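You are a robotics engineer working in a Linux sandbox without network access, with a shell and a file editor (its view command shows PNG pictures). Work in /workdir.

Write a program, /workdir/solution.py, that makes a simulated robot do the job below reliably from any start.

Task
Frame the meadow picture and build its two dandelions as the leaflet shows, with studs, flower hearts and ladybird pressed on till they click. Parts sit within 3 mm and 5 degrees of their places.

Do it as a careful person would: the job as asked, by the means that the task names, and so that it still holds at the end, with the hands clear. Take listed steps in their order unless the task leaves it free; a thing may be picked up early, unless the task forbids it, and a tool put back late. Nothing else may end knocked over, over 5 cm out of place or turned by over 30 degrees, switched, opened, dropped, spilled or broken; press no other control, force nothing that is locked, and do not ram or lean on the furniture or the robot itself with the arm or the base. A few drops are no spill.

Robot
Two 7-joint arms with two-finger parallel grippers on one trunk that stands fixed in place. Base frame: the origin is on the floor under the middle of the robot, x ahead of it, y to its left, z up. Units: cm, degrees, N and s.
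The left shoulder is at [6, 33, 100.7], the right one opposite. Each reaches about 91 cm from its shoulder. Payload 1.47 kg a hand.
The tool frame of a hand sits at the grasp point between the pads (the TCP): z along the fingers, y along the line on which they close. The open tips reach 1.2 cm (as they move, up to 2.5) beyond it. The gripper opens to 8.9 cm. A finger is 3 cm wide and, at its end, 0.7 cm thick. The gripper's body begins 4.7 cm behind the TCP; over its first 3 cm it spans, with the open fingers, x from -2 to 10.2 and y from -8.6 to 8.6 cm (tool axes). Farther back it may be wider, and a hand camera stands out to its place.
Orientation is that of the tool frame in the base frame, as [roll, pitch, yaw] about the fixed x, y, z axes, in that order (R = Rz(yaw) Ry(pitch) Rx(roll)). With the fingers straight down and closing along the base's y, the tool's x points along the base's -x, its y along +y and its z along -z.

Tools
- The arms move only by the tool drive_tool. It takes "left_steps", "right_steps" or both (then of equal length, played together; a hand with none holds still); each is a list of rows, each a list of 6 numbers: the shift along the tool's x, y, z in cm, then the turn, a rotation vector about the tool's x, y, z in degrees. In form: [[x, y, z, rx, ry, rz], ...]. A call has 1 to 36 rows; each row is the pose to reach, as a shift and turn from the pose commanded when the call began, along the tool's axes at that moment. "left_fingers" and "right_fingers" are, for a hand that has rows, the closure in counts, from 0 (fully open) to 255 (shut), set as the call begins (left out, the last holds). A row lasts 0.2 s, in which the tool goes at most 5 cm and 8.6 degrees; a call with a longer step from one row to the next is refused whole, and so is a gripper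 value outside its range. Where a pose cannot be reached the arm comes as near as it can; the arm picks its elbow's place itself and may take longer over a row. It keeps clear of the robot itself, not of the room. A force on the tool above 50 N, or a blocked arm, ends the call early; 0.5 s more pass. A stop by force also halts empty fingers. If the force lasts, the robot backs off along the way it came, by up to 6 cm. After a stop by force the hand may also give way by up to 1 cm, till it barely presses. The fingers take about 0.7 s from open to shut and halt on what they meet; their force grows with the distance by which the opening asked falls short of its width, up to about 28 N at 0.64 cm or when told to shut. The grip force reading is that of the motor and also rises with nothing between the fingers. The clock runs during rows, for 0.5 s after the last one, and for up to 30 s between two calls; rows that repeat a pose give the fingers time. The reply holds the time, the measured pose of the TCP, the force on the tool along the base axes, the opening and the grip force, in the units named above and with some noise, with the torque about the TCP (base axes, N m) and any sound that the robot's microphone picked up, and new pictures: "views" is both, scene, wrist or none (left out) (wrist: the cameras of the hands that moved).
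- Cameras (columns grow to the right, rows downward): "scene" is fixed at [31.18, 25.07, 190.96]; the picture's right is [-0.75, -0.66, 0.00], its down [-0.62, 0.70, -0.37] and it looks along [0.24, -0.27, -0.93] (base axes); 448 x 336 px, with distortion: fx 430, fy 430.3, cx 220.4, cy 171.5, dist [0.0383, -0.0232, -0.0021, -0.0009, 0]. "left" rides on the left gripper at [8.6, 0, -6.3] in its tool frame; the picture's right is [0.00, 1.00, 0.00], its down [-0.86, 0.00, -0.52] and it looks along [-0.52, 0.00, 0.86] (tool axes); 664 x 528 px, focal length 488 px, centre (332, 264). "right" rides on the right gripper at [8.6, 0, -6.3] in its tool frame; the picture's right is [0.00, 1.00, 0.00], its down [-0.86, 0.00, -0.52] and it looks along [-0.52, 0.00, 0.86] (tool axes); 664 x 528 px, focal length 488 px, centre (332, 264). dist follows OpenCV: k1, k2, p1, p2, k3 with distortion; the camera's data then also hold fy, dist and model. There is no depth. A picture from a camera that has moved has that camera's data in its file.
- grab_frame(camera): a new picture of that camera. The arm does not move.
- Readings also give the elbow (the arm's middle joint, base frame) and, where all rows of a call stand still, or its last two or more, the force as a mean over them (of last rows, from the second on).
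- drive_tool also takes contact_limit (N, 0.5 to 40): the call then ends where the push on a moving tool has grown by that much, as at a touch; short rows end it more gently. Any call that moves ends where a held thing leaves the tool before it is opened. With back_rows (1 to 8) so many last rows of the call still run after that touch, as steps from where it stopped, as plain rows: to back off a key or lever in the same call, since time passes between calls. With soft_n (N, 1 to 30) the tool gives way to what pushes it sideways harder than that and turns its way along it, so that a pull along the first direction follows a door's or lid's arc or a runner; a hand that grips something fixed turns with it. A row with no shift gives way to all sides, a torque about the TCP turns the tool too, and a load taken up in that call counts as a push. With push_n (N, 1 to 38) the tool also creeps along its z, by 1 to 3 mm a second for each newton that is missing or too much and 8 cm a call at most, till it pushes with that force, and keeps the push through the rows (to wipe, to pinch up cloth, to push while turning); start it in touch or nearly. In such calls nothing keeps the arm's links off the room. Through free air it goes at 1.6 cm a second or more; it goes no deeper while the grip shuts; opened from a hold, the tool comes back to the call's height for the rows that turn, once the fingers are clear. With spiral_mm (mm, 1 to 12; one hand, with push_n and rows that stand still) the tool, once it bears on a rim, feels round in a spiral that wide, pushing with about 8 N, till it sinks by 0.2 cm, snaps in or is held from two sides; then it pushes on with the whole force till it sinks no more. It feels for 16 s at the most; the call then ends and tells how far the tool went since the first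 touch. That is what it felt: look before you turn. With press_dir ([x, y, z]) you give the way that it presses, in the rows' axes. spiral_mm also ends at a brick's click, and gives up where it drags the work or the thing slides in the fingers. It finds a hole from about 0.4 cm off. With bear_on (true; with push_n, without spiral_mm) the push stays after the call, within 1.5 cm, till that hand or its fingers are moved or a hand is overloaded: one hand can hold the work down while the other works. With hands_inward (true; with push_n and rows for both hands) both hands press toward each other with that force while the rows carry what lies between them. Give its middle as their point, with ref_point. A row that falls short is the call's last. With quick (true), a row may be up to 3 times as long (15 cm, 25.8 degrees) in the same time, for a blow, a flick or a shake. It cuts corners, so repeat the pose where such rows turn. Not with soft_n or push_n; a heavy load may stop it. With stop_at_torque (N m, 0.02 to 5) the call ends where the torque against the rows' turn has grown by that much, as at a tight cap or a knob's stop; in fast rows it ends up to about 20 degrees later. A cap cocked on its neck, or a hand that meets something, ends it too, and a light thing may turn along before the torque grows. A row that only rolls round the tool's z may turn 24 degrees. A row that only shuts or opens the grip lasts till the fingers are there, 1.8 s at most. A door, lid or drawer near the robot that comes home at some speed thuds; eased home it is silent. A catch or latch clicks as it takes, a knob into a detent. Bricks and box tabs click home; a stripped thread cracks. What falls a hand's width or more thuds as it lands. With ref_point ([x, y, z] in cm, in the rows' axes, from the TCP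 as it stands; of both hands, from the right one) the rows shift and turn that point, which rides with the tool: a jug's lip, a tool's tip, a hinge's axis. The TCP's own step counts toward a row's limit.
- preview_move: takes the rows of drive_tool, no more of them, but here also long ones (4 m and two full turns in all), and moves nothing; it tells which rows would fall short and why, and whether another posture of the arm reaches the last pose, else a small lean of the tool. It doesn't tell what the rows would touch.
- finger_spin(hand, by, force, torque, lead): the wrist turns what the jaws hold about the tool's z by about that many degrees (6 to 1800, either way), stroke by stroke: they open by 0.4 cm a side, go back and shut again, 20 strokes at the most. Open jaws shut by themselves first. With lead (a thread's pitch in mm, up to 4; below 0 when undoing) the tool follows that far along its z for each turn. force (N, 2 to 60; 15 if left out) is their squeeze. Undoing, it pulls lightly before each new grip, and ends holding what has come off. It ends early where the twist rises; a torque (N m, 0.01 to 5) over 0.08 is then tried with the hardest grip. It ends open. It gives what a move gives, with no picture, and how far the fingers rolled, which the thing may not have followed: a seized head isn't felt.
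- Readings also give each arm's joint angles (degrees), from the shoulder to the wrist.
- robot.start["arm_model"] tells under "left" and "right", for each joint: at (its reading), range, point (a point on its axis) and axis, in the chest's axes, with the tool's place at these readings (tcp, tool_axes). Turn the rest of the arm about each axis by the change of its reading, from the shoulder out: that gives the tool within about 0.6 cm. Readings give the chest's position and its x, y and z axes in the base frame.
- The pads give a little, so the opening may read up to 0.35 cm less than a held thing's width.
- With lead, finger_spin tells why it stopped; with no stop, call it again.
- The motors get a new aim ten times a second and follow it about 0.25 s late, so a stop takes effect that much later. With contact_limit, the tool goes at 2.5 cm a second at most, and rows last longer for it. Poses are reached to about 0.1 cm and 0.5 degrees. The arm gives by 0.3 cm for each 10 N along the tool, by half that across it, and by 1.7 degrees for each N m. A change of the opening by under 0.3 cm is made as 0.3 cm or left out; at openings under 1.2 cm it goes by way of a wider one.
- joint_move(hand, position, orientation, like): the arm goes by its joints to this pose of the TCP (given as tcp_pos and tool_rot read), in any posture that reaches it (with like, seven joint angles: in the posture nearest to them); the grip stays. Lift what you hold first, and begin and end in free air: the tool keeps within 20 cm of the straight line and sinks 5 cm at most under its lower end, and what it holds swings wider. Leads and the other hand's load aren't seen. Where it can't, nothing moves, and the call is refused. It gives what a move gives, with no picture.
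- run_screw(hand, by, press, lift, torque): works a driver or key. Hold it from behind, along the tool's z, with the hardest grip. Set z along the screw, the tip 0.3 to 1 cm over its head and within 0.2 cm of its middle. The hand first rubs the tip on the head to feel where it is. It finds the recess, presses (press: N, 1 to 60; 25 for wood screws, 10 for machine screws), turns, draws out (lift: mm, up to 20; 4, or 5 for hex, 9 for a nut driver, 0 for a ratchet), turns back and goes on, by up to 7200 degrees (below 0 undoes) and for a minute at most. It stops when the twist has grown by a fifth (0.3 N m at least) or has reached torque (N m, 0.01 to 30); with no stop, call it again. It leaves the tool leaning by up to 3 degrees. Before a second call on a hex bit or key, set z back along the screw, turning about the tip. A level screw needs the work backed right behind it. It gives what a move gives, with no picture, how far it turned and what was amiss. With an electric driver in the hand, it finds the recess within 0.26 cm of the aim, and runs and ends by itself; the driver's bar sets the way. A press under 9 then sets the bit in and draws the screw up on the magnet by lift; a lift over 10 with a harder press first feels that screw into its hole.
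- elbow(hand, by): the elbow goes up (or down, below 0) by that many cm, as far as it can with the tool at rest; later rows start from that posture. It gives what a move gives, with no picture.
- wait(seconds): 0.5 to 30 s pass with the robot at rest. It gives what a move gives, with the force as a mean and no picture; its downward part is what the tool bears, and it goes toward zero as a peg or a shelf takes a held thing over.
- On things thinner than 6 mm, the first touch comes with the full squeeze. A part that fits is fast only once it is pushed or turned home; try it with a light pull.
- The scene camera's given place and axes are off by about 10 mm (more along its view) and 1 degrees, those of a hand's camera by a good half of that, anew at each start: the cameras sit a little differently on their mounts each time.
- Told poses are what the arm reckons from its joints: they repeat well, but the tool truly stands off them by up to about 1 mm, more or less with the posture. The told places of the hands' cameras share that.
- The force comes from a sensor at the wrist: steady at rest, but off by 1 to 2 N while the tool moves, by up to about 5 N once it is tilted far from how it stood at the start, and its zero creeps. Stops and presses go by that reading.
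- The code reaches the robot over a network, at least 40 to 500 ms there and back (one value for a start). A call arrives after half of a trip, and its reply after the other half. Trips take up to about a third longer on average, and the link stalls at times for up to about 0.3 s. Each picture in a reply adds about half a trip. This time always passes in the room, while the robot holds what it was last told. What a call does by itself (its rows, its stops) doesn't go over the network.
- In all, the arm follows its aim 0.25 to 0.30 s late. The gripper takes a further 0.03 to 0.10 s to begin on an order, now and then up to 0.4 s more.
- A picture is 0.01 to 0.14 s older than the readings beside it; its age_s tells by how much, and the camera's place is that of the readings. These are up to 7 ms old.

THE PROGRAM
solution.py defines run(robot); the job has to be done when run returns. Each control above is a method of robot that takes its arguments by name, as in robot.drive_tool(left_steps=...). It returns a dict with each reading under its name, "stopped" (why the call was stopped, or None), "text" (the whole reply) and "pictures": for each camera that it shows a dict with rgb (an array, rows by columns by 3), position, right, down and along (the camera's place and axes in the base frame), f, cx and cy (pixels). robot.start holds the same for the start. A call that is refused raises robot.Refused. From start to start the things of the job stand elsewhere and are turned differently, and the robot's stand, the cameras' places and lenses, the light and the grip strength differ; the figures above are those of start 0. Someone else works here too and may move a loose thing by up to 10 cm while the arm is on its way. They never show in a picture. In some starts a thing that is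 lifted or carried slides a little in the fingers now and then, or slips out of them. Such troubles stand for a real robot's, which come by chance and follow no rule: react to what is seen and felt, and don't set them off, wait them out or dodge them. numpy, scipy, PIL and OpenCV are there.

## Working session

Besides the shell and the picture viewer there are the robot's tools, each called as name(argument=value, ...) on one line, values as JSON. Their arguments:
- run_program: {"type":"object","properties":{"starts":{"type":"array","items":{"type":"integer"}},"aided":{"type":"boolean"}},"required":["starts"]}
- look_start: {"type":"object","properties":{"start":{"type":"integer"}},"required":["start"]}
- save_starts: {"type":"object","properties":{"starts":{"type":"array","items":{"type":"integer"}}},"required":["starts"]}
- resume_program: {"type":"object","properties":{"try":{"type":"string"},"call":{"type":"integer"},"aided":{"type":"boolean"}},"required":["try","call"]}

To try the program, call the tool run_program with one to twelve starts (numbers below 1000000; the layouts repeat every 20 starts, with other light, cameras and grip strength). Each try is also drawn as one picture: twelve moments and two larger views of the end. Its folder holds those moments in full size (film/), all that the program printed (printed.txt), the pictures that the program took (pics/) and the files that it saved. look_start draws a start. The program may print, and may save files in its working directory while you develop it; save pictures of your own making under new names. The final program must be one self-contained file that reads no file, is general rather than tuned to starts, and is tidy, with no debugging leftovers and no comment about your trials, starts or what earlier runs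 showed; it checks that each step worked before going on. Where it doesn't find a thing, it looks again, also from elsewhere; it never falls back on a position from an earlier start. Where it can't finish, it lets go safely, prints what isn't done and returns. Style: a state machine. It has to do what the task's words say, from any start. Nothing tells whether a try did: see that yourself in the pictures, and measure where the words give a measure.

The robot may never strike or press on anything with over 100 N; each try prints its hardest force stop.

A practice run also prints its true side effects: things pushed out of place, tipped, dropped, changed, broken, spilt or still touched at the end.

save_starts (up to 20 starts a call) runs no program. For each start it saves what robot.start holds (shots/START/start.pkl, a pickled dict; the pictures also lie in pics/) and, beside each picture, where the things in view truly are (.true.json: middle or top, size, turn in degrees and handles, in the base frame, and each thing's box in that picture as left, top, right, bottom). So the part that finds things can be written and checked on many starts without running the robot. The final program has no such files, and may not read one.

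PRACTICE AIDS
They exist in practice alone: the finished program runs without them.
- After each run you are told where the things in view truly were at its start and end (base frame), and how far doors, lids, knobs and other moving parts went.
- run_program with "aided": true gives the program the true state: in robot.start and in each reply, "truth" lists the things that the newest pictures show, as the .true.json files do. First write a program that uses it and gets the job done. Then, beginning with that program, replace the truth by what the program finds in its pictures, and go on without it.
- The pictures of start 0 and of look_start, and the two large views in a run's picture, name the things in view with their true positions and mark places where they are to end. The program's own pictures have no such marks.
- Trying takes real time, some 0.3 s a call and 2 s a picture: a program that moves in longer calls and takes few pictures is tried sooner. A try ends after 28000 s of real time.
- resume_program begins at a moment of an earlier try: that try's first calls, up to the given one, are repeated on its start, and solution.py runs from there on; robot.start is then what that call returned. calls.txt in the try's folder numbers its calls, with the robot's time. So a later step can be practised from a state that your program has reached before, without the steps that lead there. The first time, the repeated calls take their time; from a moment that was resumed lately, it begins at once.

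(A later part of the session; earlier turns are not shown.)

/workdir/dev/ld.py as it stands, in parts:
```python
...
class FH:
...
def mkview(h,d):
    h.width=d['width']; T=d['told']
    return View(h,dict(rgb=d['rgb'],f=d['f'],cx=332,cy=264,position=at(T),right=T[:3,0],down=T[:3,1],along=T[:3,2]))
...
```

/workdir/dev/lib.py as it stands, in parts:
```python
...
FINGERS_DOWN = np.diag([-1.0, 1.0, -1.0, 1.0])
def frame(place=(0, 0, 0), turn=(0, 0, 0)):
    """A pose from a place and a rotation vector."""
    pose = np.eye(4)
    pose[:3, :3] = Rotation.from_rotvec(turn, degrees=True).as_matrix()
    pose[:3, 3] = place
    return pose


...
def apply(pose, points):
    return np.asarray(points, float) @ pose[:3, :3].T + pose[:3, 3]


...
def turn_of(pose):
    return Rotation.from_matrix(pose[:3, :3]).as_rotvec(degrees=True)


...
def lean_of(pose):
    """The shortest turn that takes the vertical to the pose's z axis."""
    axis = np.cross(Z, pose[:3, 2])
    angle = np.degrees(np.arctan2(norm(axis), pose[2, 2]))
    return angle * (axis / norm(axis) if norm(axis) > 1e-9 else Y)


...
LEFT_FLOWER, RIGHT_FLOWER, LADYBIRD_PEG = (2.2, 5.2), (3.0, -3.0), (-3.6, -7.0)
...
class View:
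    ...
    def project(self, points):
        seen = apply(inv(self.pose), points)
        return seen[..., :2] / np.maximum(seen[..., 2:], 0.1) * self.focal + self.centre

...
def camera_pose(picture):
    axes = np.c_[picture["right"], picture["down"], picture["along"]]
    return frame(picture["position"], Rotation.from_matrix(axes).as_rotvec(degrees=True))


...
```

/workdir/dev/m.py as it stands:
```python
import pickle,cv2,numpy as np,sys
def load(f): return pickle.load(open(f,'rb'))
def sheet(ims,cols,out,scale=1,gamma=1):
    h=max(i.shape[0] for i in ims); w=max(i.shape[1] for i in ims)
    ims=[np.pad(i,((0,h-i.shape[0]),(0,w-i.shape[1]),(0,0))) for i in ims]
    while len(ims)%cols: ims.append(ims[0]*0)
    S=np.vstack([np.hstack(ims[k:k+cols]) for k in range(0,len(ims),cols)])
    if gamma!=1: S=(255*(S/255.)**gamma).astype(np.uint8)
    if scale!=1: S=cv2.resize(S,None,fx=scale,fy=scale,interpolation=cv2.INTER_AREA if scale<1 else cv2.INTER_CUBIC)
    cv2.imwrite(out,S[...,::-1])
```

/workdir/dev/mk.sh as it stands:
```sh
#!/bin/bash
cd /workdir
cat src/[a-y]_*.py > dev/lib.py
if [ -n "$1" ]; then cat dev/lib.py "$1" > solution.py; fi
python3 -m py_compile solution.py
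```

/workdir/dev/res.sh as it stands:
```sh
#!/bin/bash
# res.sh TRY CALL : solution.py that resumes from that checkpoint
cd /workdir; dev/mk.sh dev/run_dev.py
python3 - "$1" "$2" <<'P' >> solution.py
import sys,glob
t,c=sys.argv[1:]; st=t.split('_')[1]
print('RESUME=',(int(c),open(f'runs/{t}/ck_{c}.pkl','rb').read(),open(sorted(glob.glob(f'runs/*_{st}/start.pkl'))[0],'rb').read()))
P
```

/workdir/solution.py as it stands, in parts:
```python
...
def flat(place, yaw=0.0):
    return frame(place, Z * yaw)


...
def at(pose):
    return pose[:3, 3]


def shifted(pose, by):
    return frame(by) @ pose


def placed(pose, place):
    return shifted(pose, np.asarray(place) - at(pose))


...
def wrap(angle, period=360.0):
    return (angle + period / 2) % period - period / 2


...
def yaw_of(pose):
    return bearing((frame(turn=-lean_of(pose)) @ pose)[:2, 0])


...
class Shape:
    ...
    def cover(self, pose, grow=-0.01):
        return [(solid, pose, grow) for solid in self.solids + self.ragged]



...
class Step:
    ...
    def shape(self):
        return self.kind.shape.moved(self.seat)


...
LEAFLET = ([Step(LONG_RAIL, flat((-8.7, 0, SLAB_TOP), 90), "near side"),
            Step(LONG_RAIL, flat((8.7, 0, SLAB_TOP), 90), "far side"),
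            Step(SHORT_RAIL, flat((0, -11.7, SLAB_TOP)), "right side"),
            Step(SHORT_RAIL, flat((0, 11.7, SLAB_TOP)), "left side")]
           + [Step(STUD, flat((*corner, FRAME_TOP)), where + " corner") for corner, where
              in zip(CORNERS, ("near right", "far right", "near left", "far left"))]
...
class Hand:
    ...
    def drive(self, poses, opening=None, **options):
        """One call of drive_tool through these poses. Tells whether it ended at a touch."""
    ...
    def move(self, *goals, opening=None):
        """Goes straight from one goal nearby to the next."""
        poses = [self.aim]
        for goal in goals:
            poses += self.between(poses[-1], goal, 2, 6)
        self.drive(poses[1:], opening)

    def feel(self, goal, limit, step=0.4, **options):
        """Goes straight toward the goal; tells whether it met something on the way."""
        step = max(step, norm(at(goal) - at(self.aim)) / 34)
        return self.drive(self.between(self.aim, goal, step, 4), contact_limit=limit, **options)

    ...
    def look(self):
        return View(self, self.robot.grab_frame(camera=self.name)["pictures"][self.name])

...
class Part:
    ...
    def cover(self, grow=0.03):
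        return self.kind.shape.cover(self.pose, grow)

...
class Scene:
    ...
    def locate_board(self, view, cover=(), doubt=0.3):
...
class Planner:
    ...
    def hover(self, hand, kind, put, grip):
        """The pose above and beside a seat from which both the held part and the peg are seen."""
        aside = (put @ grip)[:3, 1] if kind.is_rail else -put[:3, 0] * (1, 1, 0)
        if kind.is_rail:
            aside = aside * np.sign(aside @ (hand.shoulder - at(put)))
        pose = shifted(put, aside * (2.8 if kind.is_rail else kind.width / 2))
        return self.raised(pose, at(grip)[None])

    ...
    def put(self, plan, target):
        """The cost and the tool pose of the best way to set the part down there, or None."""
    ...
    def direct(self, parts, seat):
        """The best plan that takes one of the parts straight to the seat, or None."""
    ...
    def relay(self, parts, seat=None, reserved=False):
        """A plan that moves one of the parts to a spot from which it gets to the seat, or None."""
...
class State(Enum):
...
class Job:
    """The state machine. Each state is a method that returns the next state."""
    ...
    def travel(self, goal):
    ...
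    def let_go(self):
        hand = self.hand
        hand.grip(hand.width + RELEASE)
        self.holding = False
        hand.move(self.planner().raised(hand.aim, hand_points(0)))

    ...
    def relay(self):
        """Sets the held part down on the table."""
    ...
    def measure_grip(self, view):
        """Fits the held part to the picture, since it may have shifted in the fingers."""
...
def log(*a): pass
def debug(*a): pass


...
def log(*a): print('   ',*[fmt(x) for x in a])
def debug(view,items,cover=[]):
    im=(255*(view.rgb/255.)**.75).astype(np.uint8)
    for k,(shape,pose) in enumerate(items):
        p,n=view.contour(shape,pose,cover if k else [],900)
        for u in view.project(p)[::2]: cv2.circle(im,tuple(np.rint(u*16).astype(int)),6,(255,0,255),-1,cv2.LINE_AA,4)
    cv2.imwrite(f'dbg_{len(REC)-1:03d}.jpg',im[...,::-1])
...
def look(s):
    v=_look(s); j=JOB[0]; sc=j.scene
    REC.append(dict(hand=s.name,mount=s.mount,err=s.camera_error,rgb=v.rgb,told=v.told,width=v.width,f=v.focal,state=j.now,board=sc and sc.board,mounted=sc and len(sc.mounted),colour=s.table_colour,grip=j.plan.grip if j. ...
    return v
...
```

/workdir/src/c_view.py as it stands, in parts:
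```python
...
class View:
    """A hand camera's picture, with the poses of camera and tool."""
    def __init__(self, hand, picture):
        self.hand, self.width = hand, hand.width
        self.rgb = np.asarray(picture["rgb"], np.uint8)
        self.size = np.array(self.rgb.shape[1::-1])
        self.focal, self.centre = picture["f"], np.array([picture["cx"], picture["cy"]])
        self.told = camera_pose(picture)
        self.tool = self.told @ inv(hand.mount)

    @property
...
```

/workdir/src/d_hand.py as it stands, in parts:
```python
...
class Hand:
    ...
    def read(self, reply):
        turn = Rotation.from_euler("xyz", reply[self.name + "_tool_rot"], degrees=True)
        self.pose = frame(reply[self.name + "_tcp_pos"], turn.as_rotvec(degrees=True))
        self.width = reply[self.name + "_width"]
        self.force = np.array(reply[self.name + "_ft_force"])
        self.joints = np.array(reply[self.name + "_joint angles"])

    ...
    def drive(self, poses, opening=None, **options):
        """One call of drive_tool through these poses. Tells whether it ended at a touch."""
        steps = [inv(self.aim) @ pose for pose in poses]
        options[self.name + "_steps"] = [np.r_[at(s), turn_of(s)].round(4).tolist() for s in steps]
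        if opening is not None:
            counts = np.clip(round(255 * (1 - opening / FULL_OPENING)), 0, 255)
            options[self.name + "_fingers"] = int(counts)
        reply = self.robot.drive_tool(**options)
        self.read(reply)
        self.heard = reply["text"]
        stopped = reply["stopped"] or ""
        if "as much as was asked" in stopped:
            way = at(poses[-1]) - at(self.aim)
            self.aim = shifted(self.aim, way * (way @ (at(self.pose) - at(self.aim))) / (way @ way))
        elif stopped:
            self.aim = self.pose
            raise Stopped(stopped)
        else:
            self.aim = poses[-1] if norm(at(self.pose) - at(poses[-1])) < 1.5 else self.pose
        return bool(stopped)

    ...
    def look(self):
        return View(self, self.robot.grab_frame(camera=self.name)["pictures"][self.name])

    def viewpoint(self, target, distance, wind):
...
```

View /workdir/start0/pics/000_scene.png

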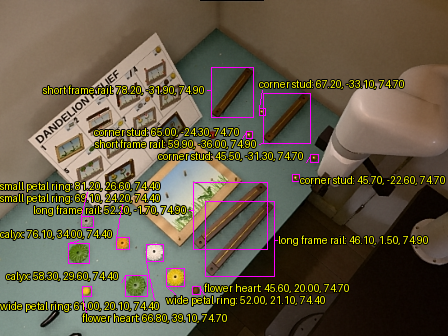

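```bash
cd /workdir; python3 -c "
import cv2,numpy as np
a=[cv2.imread(f'runs/018_start0/dbg_{k:03d}.jpg') for k in (22,25,31,32)]
cv2.imwrite('v/s1.png',np.vstack([np.hstack(a[:2]),np.hstack(a[2:])]))"; ls shots/0/pics; cat shots/0/pics/*scene.true.json | head -c 2500
```

```text
000_left.json
000_left.png
000_left.true.json
000_right.json
000_right.png
000_right.true.json
000_scene.json
000_scene.png
000_scene.true.json
{"time_s": 0.0, "things": [{"name": "long frame rail", "centre": [46.1, 1.5, 74.9], "size": [26.0, 2.6, 1.8], "yaw": -90.0, "tilt": 0, "foot_top_z": [74.0, 75.8], "box": [205, 201, 274, 276]}, {"name": "short frame rail", "centre": [78.2, -31.9, 74.9], "size": [20.0, 2.6, 1.8], "yaw": 98.0, "tilt": 0, "foot_top_z": [74.0, 75.8], "box": [211, 67, 253, 117]}, {"name": "long frame rail", "centre": [52.2, -1.7, 74.9], "size": [26.0, 2.6, 1.8], "yaw": -95.0, "tilt": 0, "foot_top_z": [74.0, 75.8], "box": [193, 182, 267, 249]}, {"name": "short frame rail", "centre": [59.9, -36.0, 74.9], "size": [20.0, 2.6, 1.8], "yaw": 91.0, "tilt": 0, "foot_top_z": [74.0, 75.8], "box": [263, 93, 310, 143]}, {"name": "calyx", "centre": [58.3, 29.6, 74.4], "size": [5.5, 5.5, 0.9], "yaw": -48.0, "tilt": 0, "foot_top_z": [74.0, 74.9], "box": [125, 275, 147, 296]}, {"name": "wide petal ring", "centre": [52.0, 21.1, 74.4], "size": [4.7, 4.7, 0.9], "yaw": -24.0, "tilt": 0, "foot_top_z": [74.0, 74.9], "box": [166, 268, 184, 286]}, {"name": "small petal ring", "centre": [69.1, 24.2, 74.4], "size": [3.3, 3.3, 0.9], "yaw": 82.0, "tilt": 0, "foot_top_z": [74.0, 74.9], "box": [116, 237, 129, 249]}, {"name": "calyx", "centre": [76.1, 34.0, 74.4], "size": [5.5, 5.5, 0.9], "yaw": 49.0, "tilt": 0, "foot_top_z": [74.0, 74.9], "box": [68, 243, 89, 263]}, {"name": "wide petal ring", "centre": [61.0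, 20.1, 74.4], "size": [4.7, 4.7, 0.9], "yaw": -55.0, "tilt": 0, "foot_top_z": [74.0, 74.9], "box": [146, 244, 163, 261]}, {"name": "small petal ring", "centre": [81.2, 26.6, 74.4], "size": [3.3, 3.3, 0.9], "yaw": -8.0, "tilt": 0, "foot_top_z": [74.0, 74.9], "box": [81, 216, 93, 227]}, {"name": "corner stud", "centre": [65.0, -24.3, 74.7], "size": [1.9, 1.9, 1.4], "yaw": -154.0, "tilt": 0, "foot_top_z": [74.0, 75.4], "box": [246, 131, 252, 138]}, {"name": "corner stud", "centre": [45.5, -31.3, 74.7], "size": [1.9, 1.9, 1.4], "yaw": -47.0, "tilt": 0, "foot_top_z": [74.0, 75.4], "box": [310, 154, 318, 162]}, {"name": "corner stud", "centre": [45.7, -22.6, 74.7], "size": [1.9, 1.9, 1.4], "yaw": -114.0, "tilt": 0, "foot_top_z": [74.0, 75.4], "box": [292, 174, 299, 181]}, {"name": "corner stud", "centre": [67.2, -33.1, 74.7], "size": [1.9, 1.9, 1.4], "yaw": 20.0, "tilt": 0, "foot_top_z": [74.0, 75.4], "box": [259, 108, 265, 115]}, {"name": "flower heart", "centre": [66.8, 39.1, 74.7], "size": [2.0, 2.0, 1.5], "yaw": -75.0, "tilt": 0, "foot_top_z": [74.0, 75.5], "box": [82, 286, 91, 296]}, {"name": "flower hear
```

View /workdir/v/s1.png

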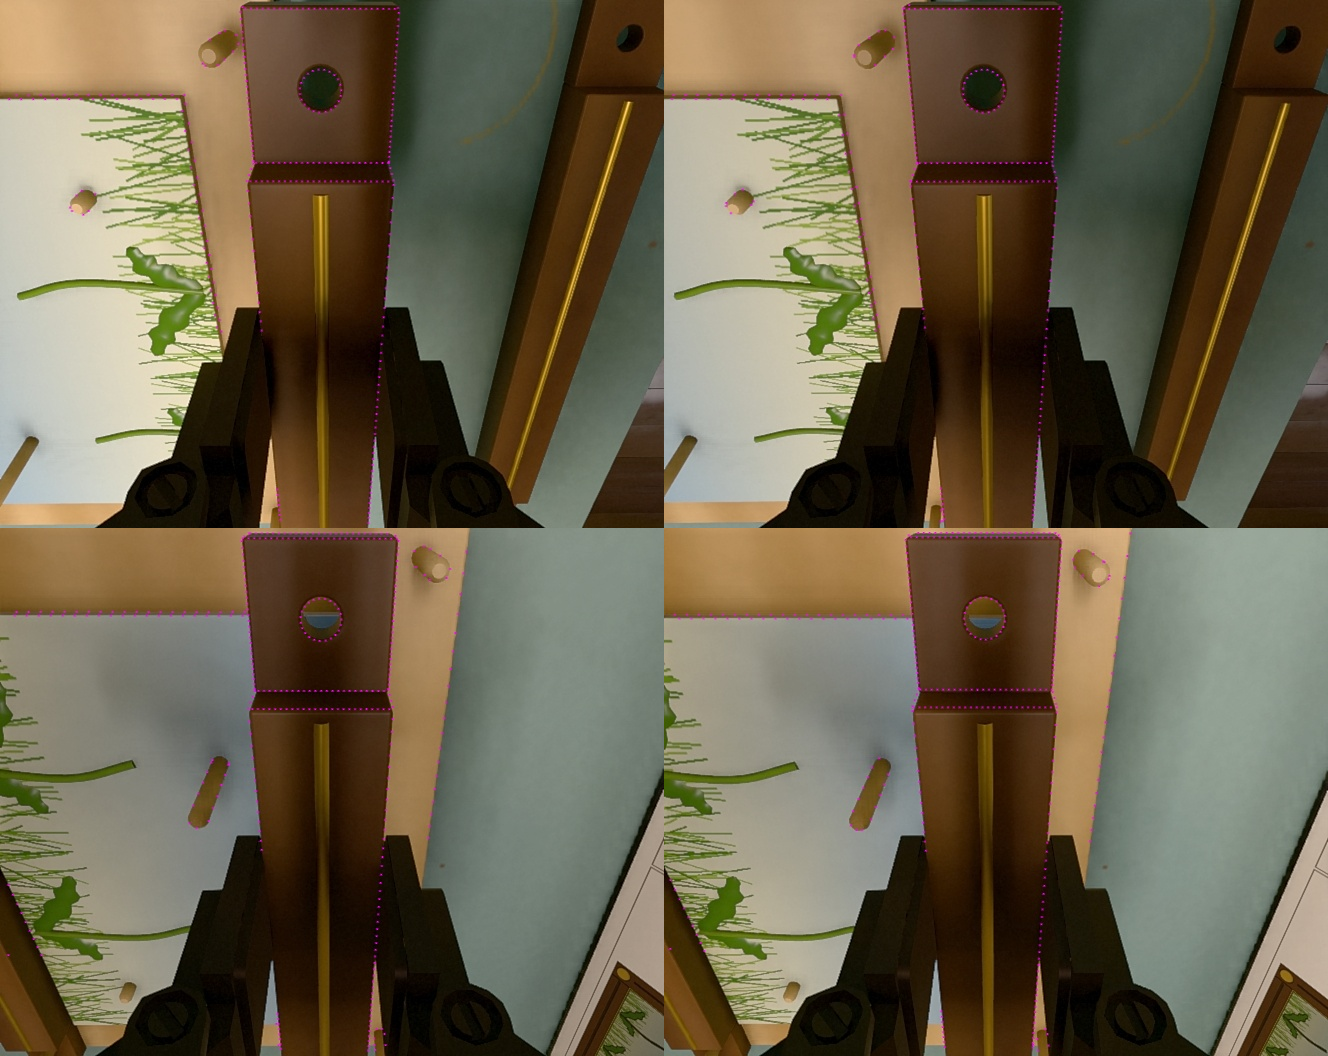

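```bash
cd /workdir; cat > dev/x1.py <<'E'

ORDER=[LEAFLET[8],LEAFLET[16]]
Job.steps=property(lambda s:[x for x in ORDER if x not in s.scene.mounted])
def align(self):
    scene, plan, hand, step = self.scene, self.plan, self.hand, self.steps[0]
    kind, planner = step.kind, self.planner()
    way = planner.put(plan, scene.board @ step.seat)
    self.travel(planner.hover(hand, kind, way[1], plan.grip))
    view = hand.look()
    self.measure_grip(view)
    held = view.tool @ plan.grip
    scene.locate_board(view, kind.shape.cover(held, 0.1))
    debug(view, [(kind.shape, held), (scene.assembly, scene.board)], kind.shape.cover(held, -0.01))
    seat = scene.board @ step.seat
    turn = wrap(yaw_of(seat) - yaw_of(held), kind.period) if kind.period else 0
    self.seated = flat(at(seat), yaw_of(held) + turn) @ inv(plan.grip)
    above = shifted(self.seated, Z * (step.depth + 0.6))
    hand.move(placed(above, np.r_[at(above)[:2], at(hand.aim)[2]]), above)
    return shifted(self.seated,Z*step.depth)
def mount(self):
    hand=self.hand; step=self.steps[0]
    for ax in (X,Y):
        tip=align(self)
        for d in (0,.05,-.05,.1,-.1,.15,-.15,.2,-.2,.25,-.25):
            hand.move(shifted(tip,ax*d+Z*.5))
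            met=hand.feel(shifted(tip,ax*d-Z*.4),2.5,.15)
            log('probe',ax*d,met,at(hand.pose)-at(tip),hand.force)
            hand.move(shifted(tip,ax*d+Z*.9))
    tip=align(self)
    hand.move(shifted(tip,X*.25+Z*.3))
    hand.feel(shifted(tip,X*.25-Z*.4),2.5,.15)
    down=(inv(hand.aim)[:3,:3]@-Z).tolist()
    hand.drive([hand.aim]*2,push_n=5,spiral_mm=4,press_dir=down); hand.aim=hand.pose
    log('spiral',at(hand.pose)-at(tip),hand.force,hand.heard)
    if step.kind.clicks:
        for f in (8,12,16,20,25,30):
            hand.feel(shifted(hand.aim,-Z*1.5),f,.1)
            log('press',f,at(hand.pose)-at(self.seated),hand.force,hand.heard)
    self.let_go()
    return State.CHECK
Job.mount=mount
def choose(self):
    scene, planner, steps = self.scene, self.planner(), self.steps
    if not steps: return State.DONE
    parts = [part for part in scene.loose if part.kind is steps[0].kind]
    seat=scene.board @ steps[0].seat
    self.plan = planner.direct(parts, seat) or planner.relay(parts, seat)
    return State.PICK
Job.choose=choose
Job.recover=lambda s: State.DONE
save=lambda j:None
E
dev/res.sh 018_start0 66; cat dev/x1.py >> solution.py
```

```text
(no output)
```

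resume_program(try="018_start0", call=66)

```text
start 0: the program ran to its end; ended at 277 s after 89 calls; force stops 0; side effects: dd yellow0 is still touched; picture: runs/019_start0/film.png
truly, at the start (base frame, cm): long frame rail middle [46.1, 1.5, 74.9], turned -90.0 degrees; short frame rail middle [78.2, -31.9, 74.9], turned 98.0 degrees; long frame rail middle [52.2, -1.7, 74.9], turned -95.0 degrees; short frame rail middle [59.9, -36.0, 74.9], turned 91.0 degrees; calyx middle [58.3, 29.6, 74.4], turned -48.0 degrees; wide petal ring middle [52.0, 21.1, 74.4], turned -24.0 degrees; small petal ring middle [69.1, 24.2, 74.4], turned 82.0 degrees; calyx middle [76.1, 34.0, 74.4], turned 49.0 degrees; wide petal ring middle [61.0, 20.1, 74.4], turned -55.0 degrees; small petal ring middle [81.2, 26.6, 74.4], turned -8.0 degrees; corner stud middle [65.0, -24.3, 74.7], turned -154.0 degrees; corner stud middle [45.5, -31.3, 74.7], turned -47.0 degrees; corner stud middle [45.7, -22.6, 74.7], turned -114.0 degrees; corner stud middle [67.2, -33.1, 74.7], turned 20.0 degrees; flower heart middle [66.8, 39.1, 74.7], turned -75.0 degrees; flower heart middle [45.6, 20.0, 74.7], turned 61.0 degrees
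truly, at the end (base frame, cm): long frame rail middle [46.1, 1.5, 74.9], turned -90.0 degrees; short frame rail middle [78.2, -31.9, 74.9], turned 98.0 degrees; long frame rail middle [52.2, -1.7, 74.9], turned -95.0 degrees; short frame rail middle [59.9, -36.0, 74.9], turned 91.0 degrees; calyx middle [68.8, 6.7, 76.2], turned -61.0 degrees; wide petal ring middle [52.0, 21.1, 74.4], turned -24.0 degrees; small petal ring middle [69.1, 24.2, 74.4], turned 82.0 degrees; calyx middle [76.1, 34.0, 74.4], turned 49.0 degrees; wide petal ring middle [61.0, 20.1, 74.4], turned -55.0 degrees; small petal ring middle [81.2, 26.6, 74.4], turned -8.0 degrees; corner stud middle [65.0, -24.3, 74.7], turned -154.0 degrees; corner stud middle [45.5, -31.3, 74.7], turned -47.0 degrees; corner stud middle [45.7, -22.6, 74.7], turned -114.0 degrees; corner stud middle [67.2, -33.1, 74.7], turned 20.0 degrees; flower heart middle [66.8, 39.1, 74.7], turned -75.0 degrees; flower heart middle [45.6, 20.0, 74.7], turned 61.0 degrees
FIND_BOARD | call 66 pic 0 t 0 
PICK calyx [58.5 29.5] left wind 184 lean 0 cost 3.0 spot None | call 66 pic 0 t 0 real 34
    grip 1.0 [0.1, -0.16, 0.05] [-0.0, 0.14, -0.0]
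    board 1.0 [-0.03, -0.01, 0.0] 0.06 pegs 1.0 [0.0, 0.0, 0.0]
    probe [0.0, 0.0, 0.0] True [0.02, 0.01, 0.07] [0.5, 0.5, 0.7]
    probe [0.05, 0.0, 0.0] True [0.03, -0.01, 0.05] [0.5, 0.2, 0.5]
    probe [-0.05, -0.0, -0.0] True [-0.01, -0.05, 0.05] [0.3, 0.2, 0.8]
    probe [0.1, 0.0, 0.0] True [0.13, -0.01, 0.07] [0.5, 0.0, 0.8]
    probe [-0.1, -0.0, -0.0] True [-0.04, -0.0, 0.06] [0.3, 0.4, 0.7]
    probe [0.15, 0.0, 0.0] True [0.16, -0.01, 0.07] [0.8, 0.2, 0.8]
    probe [-0.15, -0.0, -0.0] True [-0.11, -0.01, 0.06] [0.5, 0.2, 0.9]
    probe [0.2, 0.0, 0.0] True [0.23, -0.05, 0.08] [0.9, 0.3, 1.0]
    probe [-0.2, -0.0, -0.0] True [-0.17, -0.03, 0.08] [0.5, -0.1, 1.2]
    probe [0.25, 0.0, 0.0] True [0.26, -0.05, 0.07] [0.4, 0.2, 0.8]
    probe [-0.25, -0.0, -0.0] True [-0.17, -0.05, 0.06] [0.6, 0.1, 1.2]
    grip 1.0 [-0.02, 0.0, 0.02] [0.0, -0.08, -0.0]
    board 0.97 [0.02, -0.01, 0.0] -0.02 pegs 1.0 [0.0, 0.01, 0.0]
    probe [0.0, 0.0, 0.0] True [0.03, 0.0, 0.08] [0.0, 0.3, 0.8]
    probe [0.0, 0.05, 0.0] True [0.01, 0.05, 0.05] [0.7, 0.2, 0.9]
    probe [-0.0, -0.05, -0.0] True [0.03, -0.08, 0.03] [0.4, 0.2, 0.9]
    probe [0.0, 0.1, 0.0] True [0.03, 0.2, -0.18] [0.5, 0.5, 0.0]
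    probe [-0.0, -0.1, -0.0] True [0.02, -0.07, 0.05] [0.5, 0.1, 0.8]
    probe [0.0, 0.15, 0.0] False [0.01, 0.22, -0.45] [1.3, 1.6, 0.7]
    probe [-0.0, -0.15, -0.0] True [0.0, -0.12, 0.06] [0.6, -0.1, 0.5]
    probe [0.0, 0.2, 0.0] False [-0.03, 0.19, -0.47] [0.4, 0.0, 0.1]
    probe [-0.0, -0.2, -0.0] True [0.05, -0.23, 0.06] [0.2, -0.1, 0.9]
    probe [0.0, 0.25, 0.0] False [0.05, 0.25, -0.45] [0.1, 0.0, 0.1]
    probe [-0.0, -0.25, -0.0] True [0.03, -0.27, 0.06] [0.3, 0.0, 1.1]
    grip 0.96 [-0.02, -0.0, 0.02] [-0.0, -0.13, -0.0]
    board 0.99 [-0.1, -0.09, 0.0] 0.24 pegs 1.0 [0.01, 0.01, 0.0]
    # 155 drive_tool stopped in row 2 (left hand): it sank and bears again, or is held from two sides; the commanded pose is now the measured one [('the left tool went since the first touch', [-0.21, 0.42, -3.59])]
MOUNT: stopped in row 2 (left hand): it sank and bears again, or is held from two sides; the commanded pose is now the measured one
RECOVER | call 155 pic 4 t 277 
END calls 155 pics 4 t 277.2 real 89
```

```bash
cd /workdir; ls runs/019_start0; python3 -c "
import cv2,numpy as np
a=[cv2.imread(f'runs/019_start0/dbg_{k:03d}.jpg') for k in (1,3)]
b=[cv2.resize(x[130:394,166:498],None,fx=2,fy=2,interpolation=cv2.INTER_CUBIC) for x in a]
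cv2.imwrite('v/s1.png',np.vstack([np.hstack(a),np.hstack(b)]))"
```

```text
calls.txt
dbg_001.jpg
dbg_002.jpg
dbg_003.jpg
film
film.png
pics
printed.txt
rec.pkl
solution.py
```

View /workdir/v/s1.png

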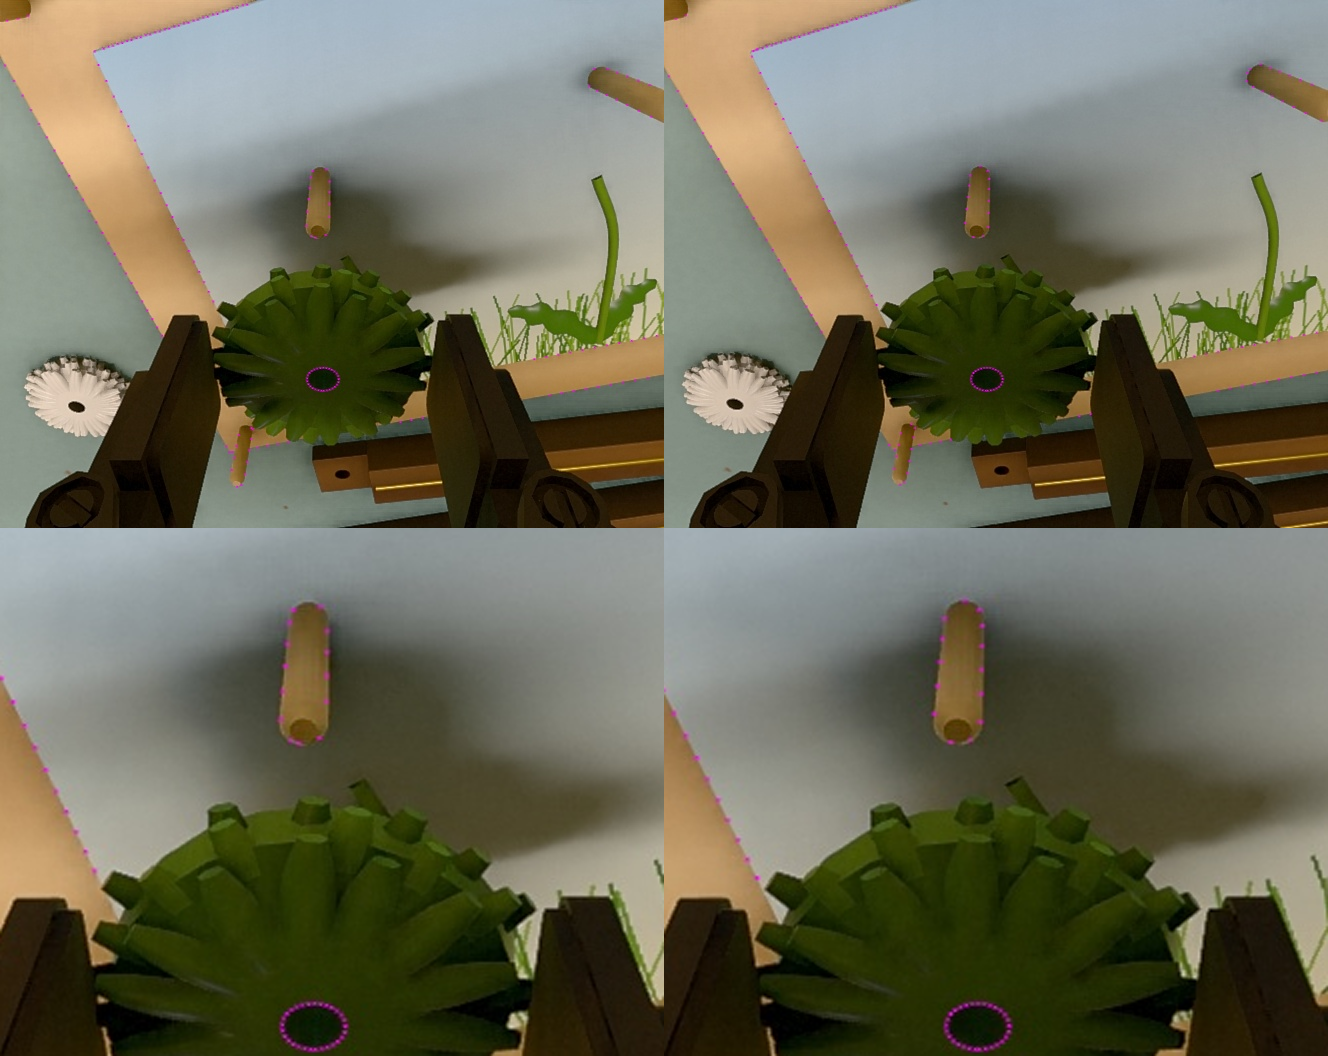

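```bash
cd /workdir; cat > dev/t15.py <<'E'
from ld import *
R=load('runs/019_start0/rec.pkl')['views']
for k in (1,2,3):
    r=R[k]; h=FH(r); v=mkview(h,r)
    print('err',at(r['err']).round(2),turn_of(r['err']).round(2))
    print('mount',at(r['mount']).round(3), r['mount'][:3,:3].round(4).tolist())
    print('cam in tool',at(inv(v.tool)@v.pose).round(2))
    b=r['board']; tip=apply(b,(*LEFT_FLOWER,5.25)); print('tip',tip,apply(inv(v.tool),tip).round(2),v.project(tip))
    print('grip',at(r['grip']).round(2),v.project(apply(v.tool@r['grip'],(0,0,.9))),'tool',at(v.tool),yaw_of(v.tool@FINGERS_DOWN),lean_of(v.tool@FINGERS_DOWN))
E
python3 dev/t15.py; cat runs/019_start0/pics/*left.json | head -c 1500
```

```text
err [ 0.2   0.39 -0.07] [-0.88  0.22  0.07]
mount [ 8.639 -0.174 -6.405] [[-0.0004, -0.8555, -0.5178], [1.0, -0.0005, -0.0], [-0.0003, -0.5178, 0.8555]]
cam in tool [ 8.35  0.03 -6.67]
tip [69.01099362  6.52524272 79.35797675] [ 2.73 -0.31  3.94] [316.55073033 228.42896101]
grip [-0.    0.    2.34] [329.20305883 383.52407132] tool [66.26882972  6.91937014 83.28499509] 165.30033710749933 [ 0.04632076 -0.35032011  0.        ]
err [ 0.2   0.39 -0.07] [-0.88  0.22  0.07]
mount [ 8.639 -0.174 -6.405] [[-0.0004, -0.8555, -0.5178], [1.0, -0.0005, -0.0], [-0.0003, -0.5178, 0.8555]]
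cam in tool [ 8.35  0.03 -6.67]
tip [68.97696267  6.52196295 79.35797675] [ 2.86 -0.52  3.93] [307.53350354 223.84952225]
grip [ 0.1  -0.16  2.39] [322.3990156  378.97668421] tool [66.09282216  6.74210953 83.30228419] 165.27036143150508 [ 0.0317876   0.24896933 -0.        ]
err [ 0.2   0.39 -0.07] [-0.88  0.22  0.07]
mount [ 8.639 -0.174 -6.405] [[-0.0004, -0.8555, -0.5178], [1.0, -0.0005, -0.0], [-0.0003, -0.5178, 0.8555]]
cam in tool [ 8.35  0.03 -6.67]
tip [69.00003613  6.52253487 79.35797675] [ 2.8  -0.52  3.95] [307.83049268 225.93317428]
grip [ 0.08 -0.16  2.41] [322.42190775 378.94210913] tool [66.1742365   6.73403226 83.31464033] 165.2802691667635 [-0.02760722  0.14322444  0.        ]
{"position": [37.88, 28.98, 116.67], "right": [-0.6848, 0.7287, -0.0004], "down": [0.6229, 0.5857, 0.5186], "along": [0.3783, 0.3549, -0.855], "f": 488.1, "cx": 332.0, "cy": 264.0, "age_s": 0.019}{"position": [67.2, 29.37, 89.4], "right": [0.0004, -1.0, 0.0039], "down": [-0.8557, 0.0016, 0.5175], "along": [-0.5175, -0.0035, -0.8557], "f": 488.1, "cx": 332.0, "cy": 264.0, "age_s": 0.036}{"position": [74.63, 4.89, 89.74], "right": [-0.2541, -0.9671, -0.0021], "down": [-0.8305, 0.2172, 0.5129], "along": [-0.4956, 0.1321, -0.8584], "f": 488.1, "cx": 332.0, "cy": 264.0, "age_s": 0.039}{"position": [74.52, 4.71, 89.67], "right": [-0.2547, -0.967, 0.0008], "down": [-0.825, 0.2177, 0.5215], "along": [-0.5045, 0.1321, -0.8532], "f": 488.1, "cx": 332.0, "cy": 264.0, "age_s": 0.046}{"position": [74.59, 4.71, 89.7], "right": [-0.2545, -0.9671, 0.0014], "down": [-0.826, 0.2181, 0.5198], "along": [-0.5029, 0.1312, -0.8543], "f": 488.1, "cx": 332.0, "cy": 264.0, "age_s": 0.034}
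```

```bash
cd /workdir; cat start0/pics/000_left.json; echo; cat start0/pics/000_right.json; echo; cat > dev/t15.py <<'E'
from ld import *
for st in range(20):
    S=pickle.load(open(f'shots/{st}/start.pkl','rb')); o=[]
    for n in ('left','right'):
        turn=Rotation.from_euler('xyz',S[n+'_tool_rot'],degrees=True); P=frame(S[n+'_tcp_pos'],turn.as_rotvec(degrees=True))
        M=inv(P)@camera_pose(S['pictures'][n]); o+=[at(M).round(2),turn_of(M).round(2)]
    print(st,*o)
E
python3 dev/t15.py
```

```text
{"position": [25.66, 61.21, 115.36], "right": [-0.0013, 1.0, 0.002], "down": [0.8546, 0.0001, 0.5193], "along": [0.5193, 0.0024, -0.8546], "f": 488.1, "cx": 332.0, "cy": 264.0, "age_s": 0.043}
{"position": [27.9, -14.26, 114.71], "right": [0.0004, 1.0, -0.0], "down": [0.8556, -0.0003, 0.5176], "along": [0.5176, -0.0002, -0.8556], "f": 488.1, "cx": 332.0, "cy": 264.0, "age_s": 0.036}
0 [ 8.64 -0.17 -6.41] [-24.45 -24.43  87.6 ] [ 8.53  0.06 -6.29] [-24.42 -24.43  87.59]
1 [ 8.48 -0.07 -6.38] [-24.38 -24.45  87.51] [ 8.64  0.04 -6.29] [-24.37 -24.38  87.49]
2 [ 8.47 -0.09 -6.41] [-24.33 -24.34  87.49] [ 8.6   0.09 -6.25] [-24.36 -24.37  87.53]
3 [ 8.54  0.06 -6.37] [-24.48 -24.43  87.65] [ 8.68  0.03 -6.29] [-24.45 -24.42  87.67]
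4 [ 8.47 -0.06 -6.44] [-24.38 -24.46  87.53] [ 8.66  0.06 -6.28] [-24.34 -24.43  87.48]
5 [ 8.48  0.07 -6.41] [-24.5  -24.29  87.64] [ 8.7   0.01 -6.28] [-24.45 -24.34  87.66]
6 [ 8.56 -0.12 -6.41] [-24.44 -24.38  87.69] [ 8.63  0.07 -6.28] [-24.34 -24.34  87.67]
7 [ 8.61  0.12 -6.38] [-24.49 -24.48  87.56] [ 8.65 -0.03 -6.29] [-24.45 -24.41  87.57]
8 [ 8.54  0.13 -6.41] [-24.38 -24.41  87.55] [ 8.7   0.01 -6.27] [-24.37 -24.4   87.57]
9 [ 8.5   0.13 -6.45] [-24.38 -24.54  87.63] [ 8.69 -0.01 -6.27] [-24.41 -24.5   87.65]
10 [ 8.61 -0.11 -6.4 ] [-24.37 -24.52  87.63] [ 8.61  0.04 -6.31] [-24.36 -24.48  87.66]
11 [ 8.6   0.14 -6.39] [-24.38 -24.45  87.67] [ 8.75 -0.02 -6.2 ] [-24.46 -24.42  87.62]
12 [ 8.74  0.02 -6.39] [-24.44 -24.36  87.53] [ 8.6  -0.04 -6.3 ] [-24.4  -24.28  87.58]
13 [ 8.51 -0.09 -6.38] [-24.41 -24.46  87.49] [ 8.61  0.06 -6.3 ] [-24.42 -24.4   87.48]
14 [ 8.64 -0.14 -6.39] [-24.39 -24.35  87.5 ] [ 8.57  0.05 -6.27] [-24.4  -24.36  87.54]
15 [ 8.77  0.   -6.42] [-24.45 -24.36  87.57] [ 8.58 -0.07 -6.27] [-24.41 -24.38  87.6 ]
16 [ 8.6  -0.14 -6.42] [-24.41 -24.47  87.64] [ 8.55  0.06 -6.27] [-24.38 -24.48  87.64]
17 [ 8.5   0.02 -6.41] [-24.46 -24.46  87.6 ] [ 8.7   0.02 -6.28] [-24.46 -24.47  87.58]
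18 [ 8.5   0.13 -6.43] [-24.42 -24.41  87.63] [ 8.69  0.01 -6.25] [-24.39 -24.38  87.57]
19 [ 8.63  0.18 -6.45] [-24.41 -24.41  87.61] [ 8.67 -0.04 -6.31] [-24.34 -24.4   87.7 ]
```

```bash
cd /workdir; python3 - <<'E'
import re
p='src/c_view.py'; s=open(p).read()
s=s.replace('''        self.told = camera_pose(picture)
        self.tool = self.told @ inv(hand.mount)
''','''        self.tool = placed(camera_pose(picture) @ inv(hand.mount), at(hand.pose))
        self.told = self.tool @ hand.mount
''')
open(p,'w').write(s)
p='src/d_hand.py'; s=open(p).read()
s=s.replace('''        return View(self, self.robot.grab_frame(camera=self.name)["pictures"][self.name])
''','''        reply = self.robot.grab_frame(camera=self.name)
        if self.name + "_tcp_pos" in reply:
            self.read(reply)
        log("cam", self.name + "_tcp_pos" in reply, at(self.pose), np.array(reply["pictures"][self.name]["position"]) - apply(self.pose, (8.6, 0, -6.3)))
        return View(self, reply["pictures"][self.name])
''')
s=s.replace('''        if "as much as was asked" in stopped:''','''        if "it sank" in stopped:
            self.aim = self.pose
        elif "as much as was asked" in stopped:''')
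open(p,'w').write(s)
p='dev/ld.py'; s=open(p).read()
s=s.replace("h.width=d['width']; T=d['told']","h.width=d['width']; T=d['told']; h.pose=T@inv(h.mount)")
open(p,'w').write(s)
E
sed -i 's/^save=lambda j:None//' dev/x1.py; dev/mk.sh dev/run_dev.py; cat dev/x1.py >> solution.py
```

```text
(no output)
```

run_program(starts=[0])

```text
start 0: the program ran to its end; ended at 456 s after 262 calls; force stops 0; side effects: none; picture: runs/020_start0/film.png
truly, at the start (base frame, cm): long frame rail middle [46.1, 1.5, 74.9], turned -90.0 degrees; short frame rail middle [78.2, -31.9, 74.9], turned 98.0 degrees; long frame rail middle [52.2, -1.7, 74.9], turned -95.0 degrees; short frame rail middle [59.9, -36.0, 74.9], turned 91.0 degrees; calyx middle [58.3, 29.6, 74.4], turned -48.0 degrees; wide petal ring middle [52.0, 21.1, 74.4], turned -24.0 degrees; small petal ring middle [69.1, 24.2, 74.4], turned 82.0 degrees; calyx middle [76.1, 34.0, 74.4], turned 49.0 degrees; wide petal ring middle [61.0, 20.1, 74.4], turned -55.0 degrees; small petal ring middle [81.2, 26.6, 74.4], turned -8.0 degrees; corner stud middle [65.0, -24.3, 74.7], turned -154.0 degrees; corner stud middle [45.5, -31.3, 74.7], turned -47.0 degrees; corner stud middle [45.7, -22.6, 74.7], turned -114.0 degrees; corner stud middle [67.2, -33.1, 74.7], turned 20.0 degrees; flower heart middle [66.8, 39.1, 74.7], turned -75.0 degrees; flower heart middle [45.6, 20.0, 74.7], turned 61.0 degrees
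truly, at the end (base frame, cm): long frame rail middle [46.1, 1.5, 74.9], turned -90.0 degrees; short frame rail middle [78.2, -31.9, 74.9], turned 98.0 degrees; long frame rail middle [52.2, -1.7, 74.9], turned -95.0 degrees; short frame rail middle [59.9, -36.0, 74.9], turned 91.0 degrees; calyx middle [69.3, 6.6, 76.1], turned -63.0 degrees; wide petal ring middle [52.0, 21.1, 74.4], turned -24.0 degrees; small petal ring middle [69.1, 24.2, 74.4], turned 82.0 degrees; calyx middle [76.1, 34.0, 74.4], turned 49.0 degrees; wide petal ring middle [61.0, 20.1, 74.4], turned -55.0 degrees; small petal ring middle [81.2, 26.6, 74.4], turned -8.0 degrees; corner stud middle [45.5, -31.3, 74.7], turned -47.0 degrees; corner stud middle [45.7, -22.6, 74.7], turned -114.0 degrees; flower heart middle [45.6, 20.0, 74.7], turned 61.0 degrees; ladybird button middle [63.3, -5.4, 76.5], turned -91.0 degrees; meadow picture middle [67.0, 1.5, 76.6], turned -91.0 degrees; dandelion leaflet middle [89.4, 1.5, 87.3], turned -90.0 degrees
 -0.4, 92.1, -0.1, 101.2, 90.2]
left_elbow: [4.39, 33.09, 130.4]
right_tcp_pos: [63.05, -5.65, 78.43]
right_tool_rot: [-180.0, -6.5, 90.2]
right_ft_force: [0.4, 0.8, 0.1]
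right_wrist_torque: [0.07, -0.13, 0.0]
right_width: 2.2
right_grasp_force: 27.9
right_joint angles: [21.4, 41.9, 3.2, 88.7, 5.2, 46.9, -70.0]
right_elbow: [27.7, -24.2, 118.99]
right joints allow a turn about the tool's z of: [270.0, -130.0]
chest position: [-0.02, 0.01, 100.69]
chest axes: [[1.0, 0.0, 0.0], [0.0, 1.0, 0.0], [0.0, 0.0, 1.0]]
stopped in row 12 (right hand): the force on the tool changed by as much as was asked; the commanded pose now lies on the row's line, as far along as the tool got
    press 25.0 [0.35, 0.02, -0.03] [-7.1, -3.4, 21.5] t: 447.9
left_tcp_pos: [43.97, 31.86, 120.02]
left_tool_rot: [180.0, 0.0, 88.4]
left_ft_force: [-0.5, -0.1, 0.3]
left_wrist_torque: [0.01, -0.06, 0.0]
left_width: 6.16
left_grasp_force: 0.1
left_joint angles: [2.2, -13.3, -0.4, 92.1, -0.1, 101.2, 90.2]
left_elbow: [4.39, 33.09, 130.4]
right_tcp_pos: [63.15, -5.6, 78.38]
right_tool_rot: [179.9, -6.5, 90.3]
right_ft_force: [-7.1, -3.4, 21.5]
right_wrist_torque: [-0.04, 0.2, 0.02]
right_width: 2.2
right_grasp_force: 28.5
right_joint angles: [21.4, 42.3, 3.3, 88.2, 5.1, 47.1, -69.9]
right_elbow: [27.9, -24.1, 118.8]
right joints allow a turn about the tool's z of: [270.0, -130.0]
chest position: [-0.06, -0.01, 100.71]
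chest axes: [[1.0, 0.0, 0.0006], [0.0, 1.0, 0.0], [-0.0006, 0.0, 1.0]]
    press 30.0 [1.07, 0.31, -0.04] [-1.7, -0.9, 35.6] t: 451.7
left_tcp_pos: [43.95, 31.87, 120.03]
left_tool_rot: [180.0, 0.0, 88.4]
left_ft_force: [-0.2, -0.2, 0.3]
left_wrist_torque: [0.03, -0.01, 0.01]
left_width: 6.16
left_grasp_force: 0.2
left_joint angles: [2.2, -13.3, -0.4, 92.1, -0.1, 101.2, 90.2]
left_elbow: [4.39, 33.09, 130.4]
right_tcp_pos: [63.87, -5.31, 78.37]
right_tool_rot: [179.4, -6.4, 90.3]
right_ft_force: [-1.7, -0.9, 35.6]
right_wrist_torque: [-0.35, 0.55, 0.01]
right_width: 2.2
right_grasp_force: 27.7
right_joint angles: [21.5, 43.5, 3.1, 86.2, 4.8, 47.3, -69.7]
right_elbow: [28.2, -23.9, 118.4]
right joints allow a turn about the tool's z of: [270.0, -130.0]
chest position: [-0.07, 0.0, 100.71]
chest axes: [[1.0, 0.0, 0.0008], [0.0, 1.0, -0.0001], [-0.0008, 0.0001, 1.0]]
    cam False [63.02, -5.69, 80.48] [0.09, 0.06, -0.01]
    board 0.82 [0.62, -0.05, 0.0] -0.88 pegs 0.35 [0.01, -0.0, 0.0]
    check ladybird (meadow) 0.78 [-0.05, -0.02, -0.01]
END calls 262 pics 31 t 456.0 real 226
```

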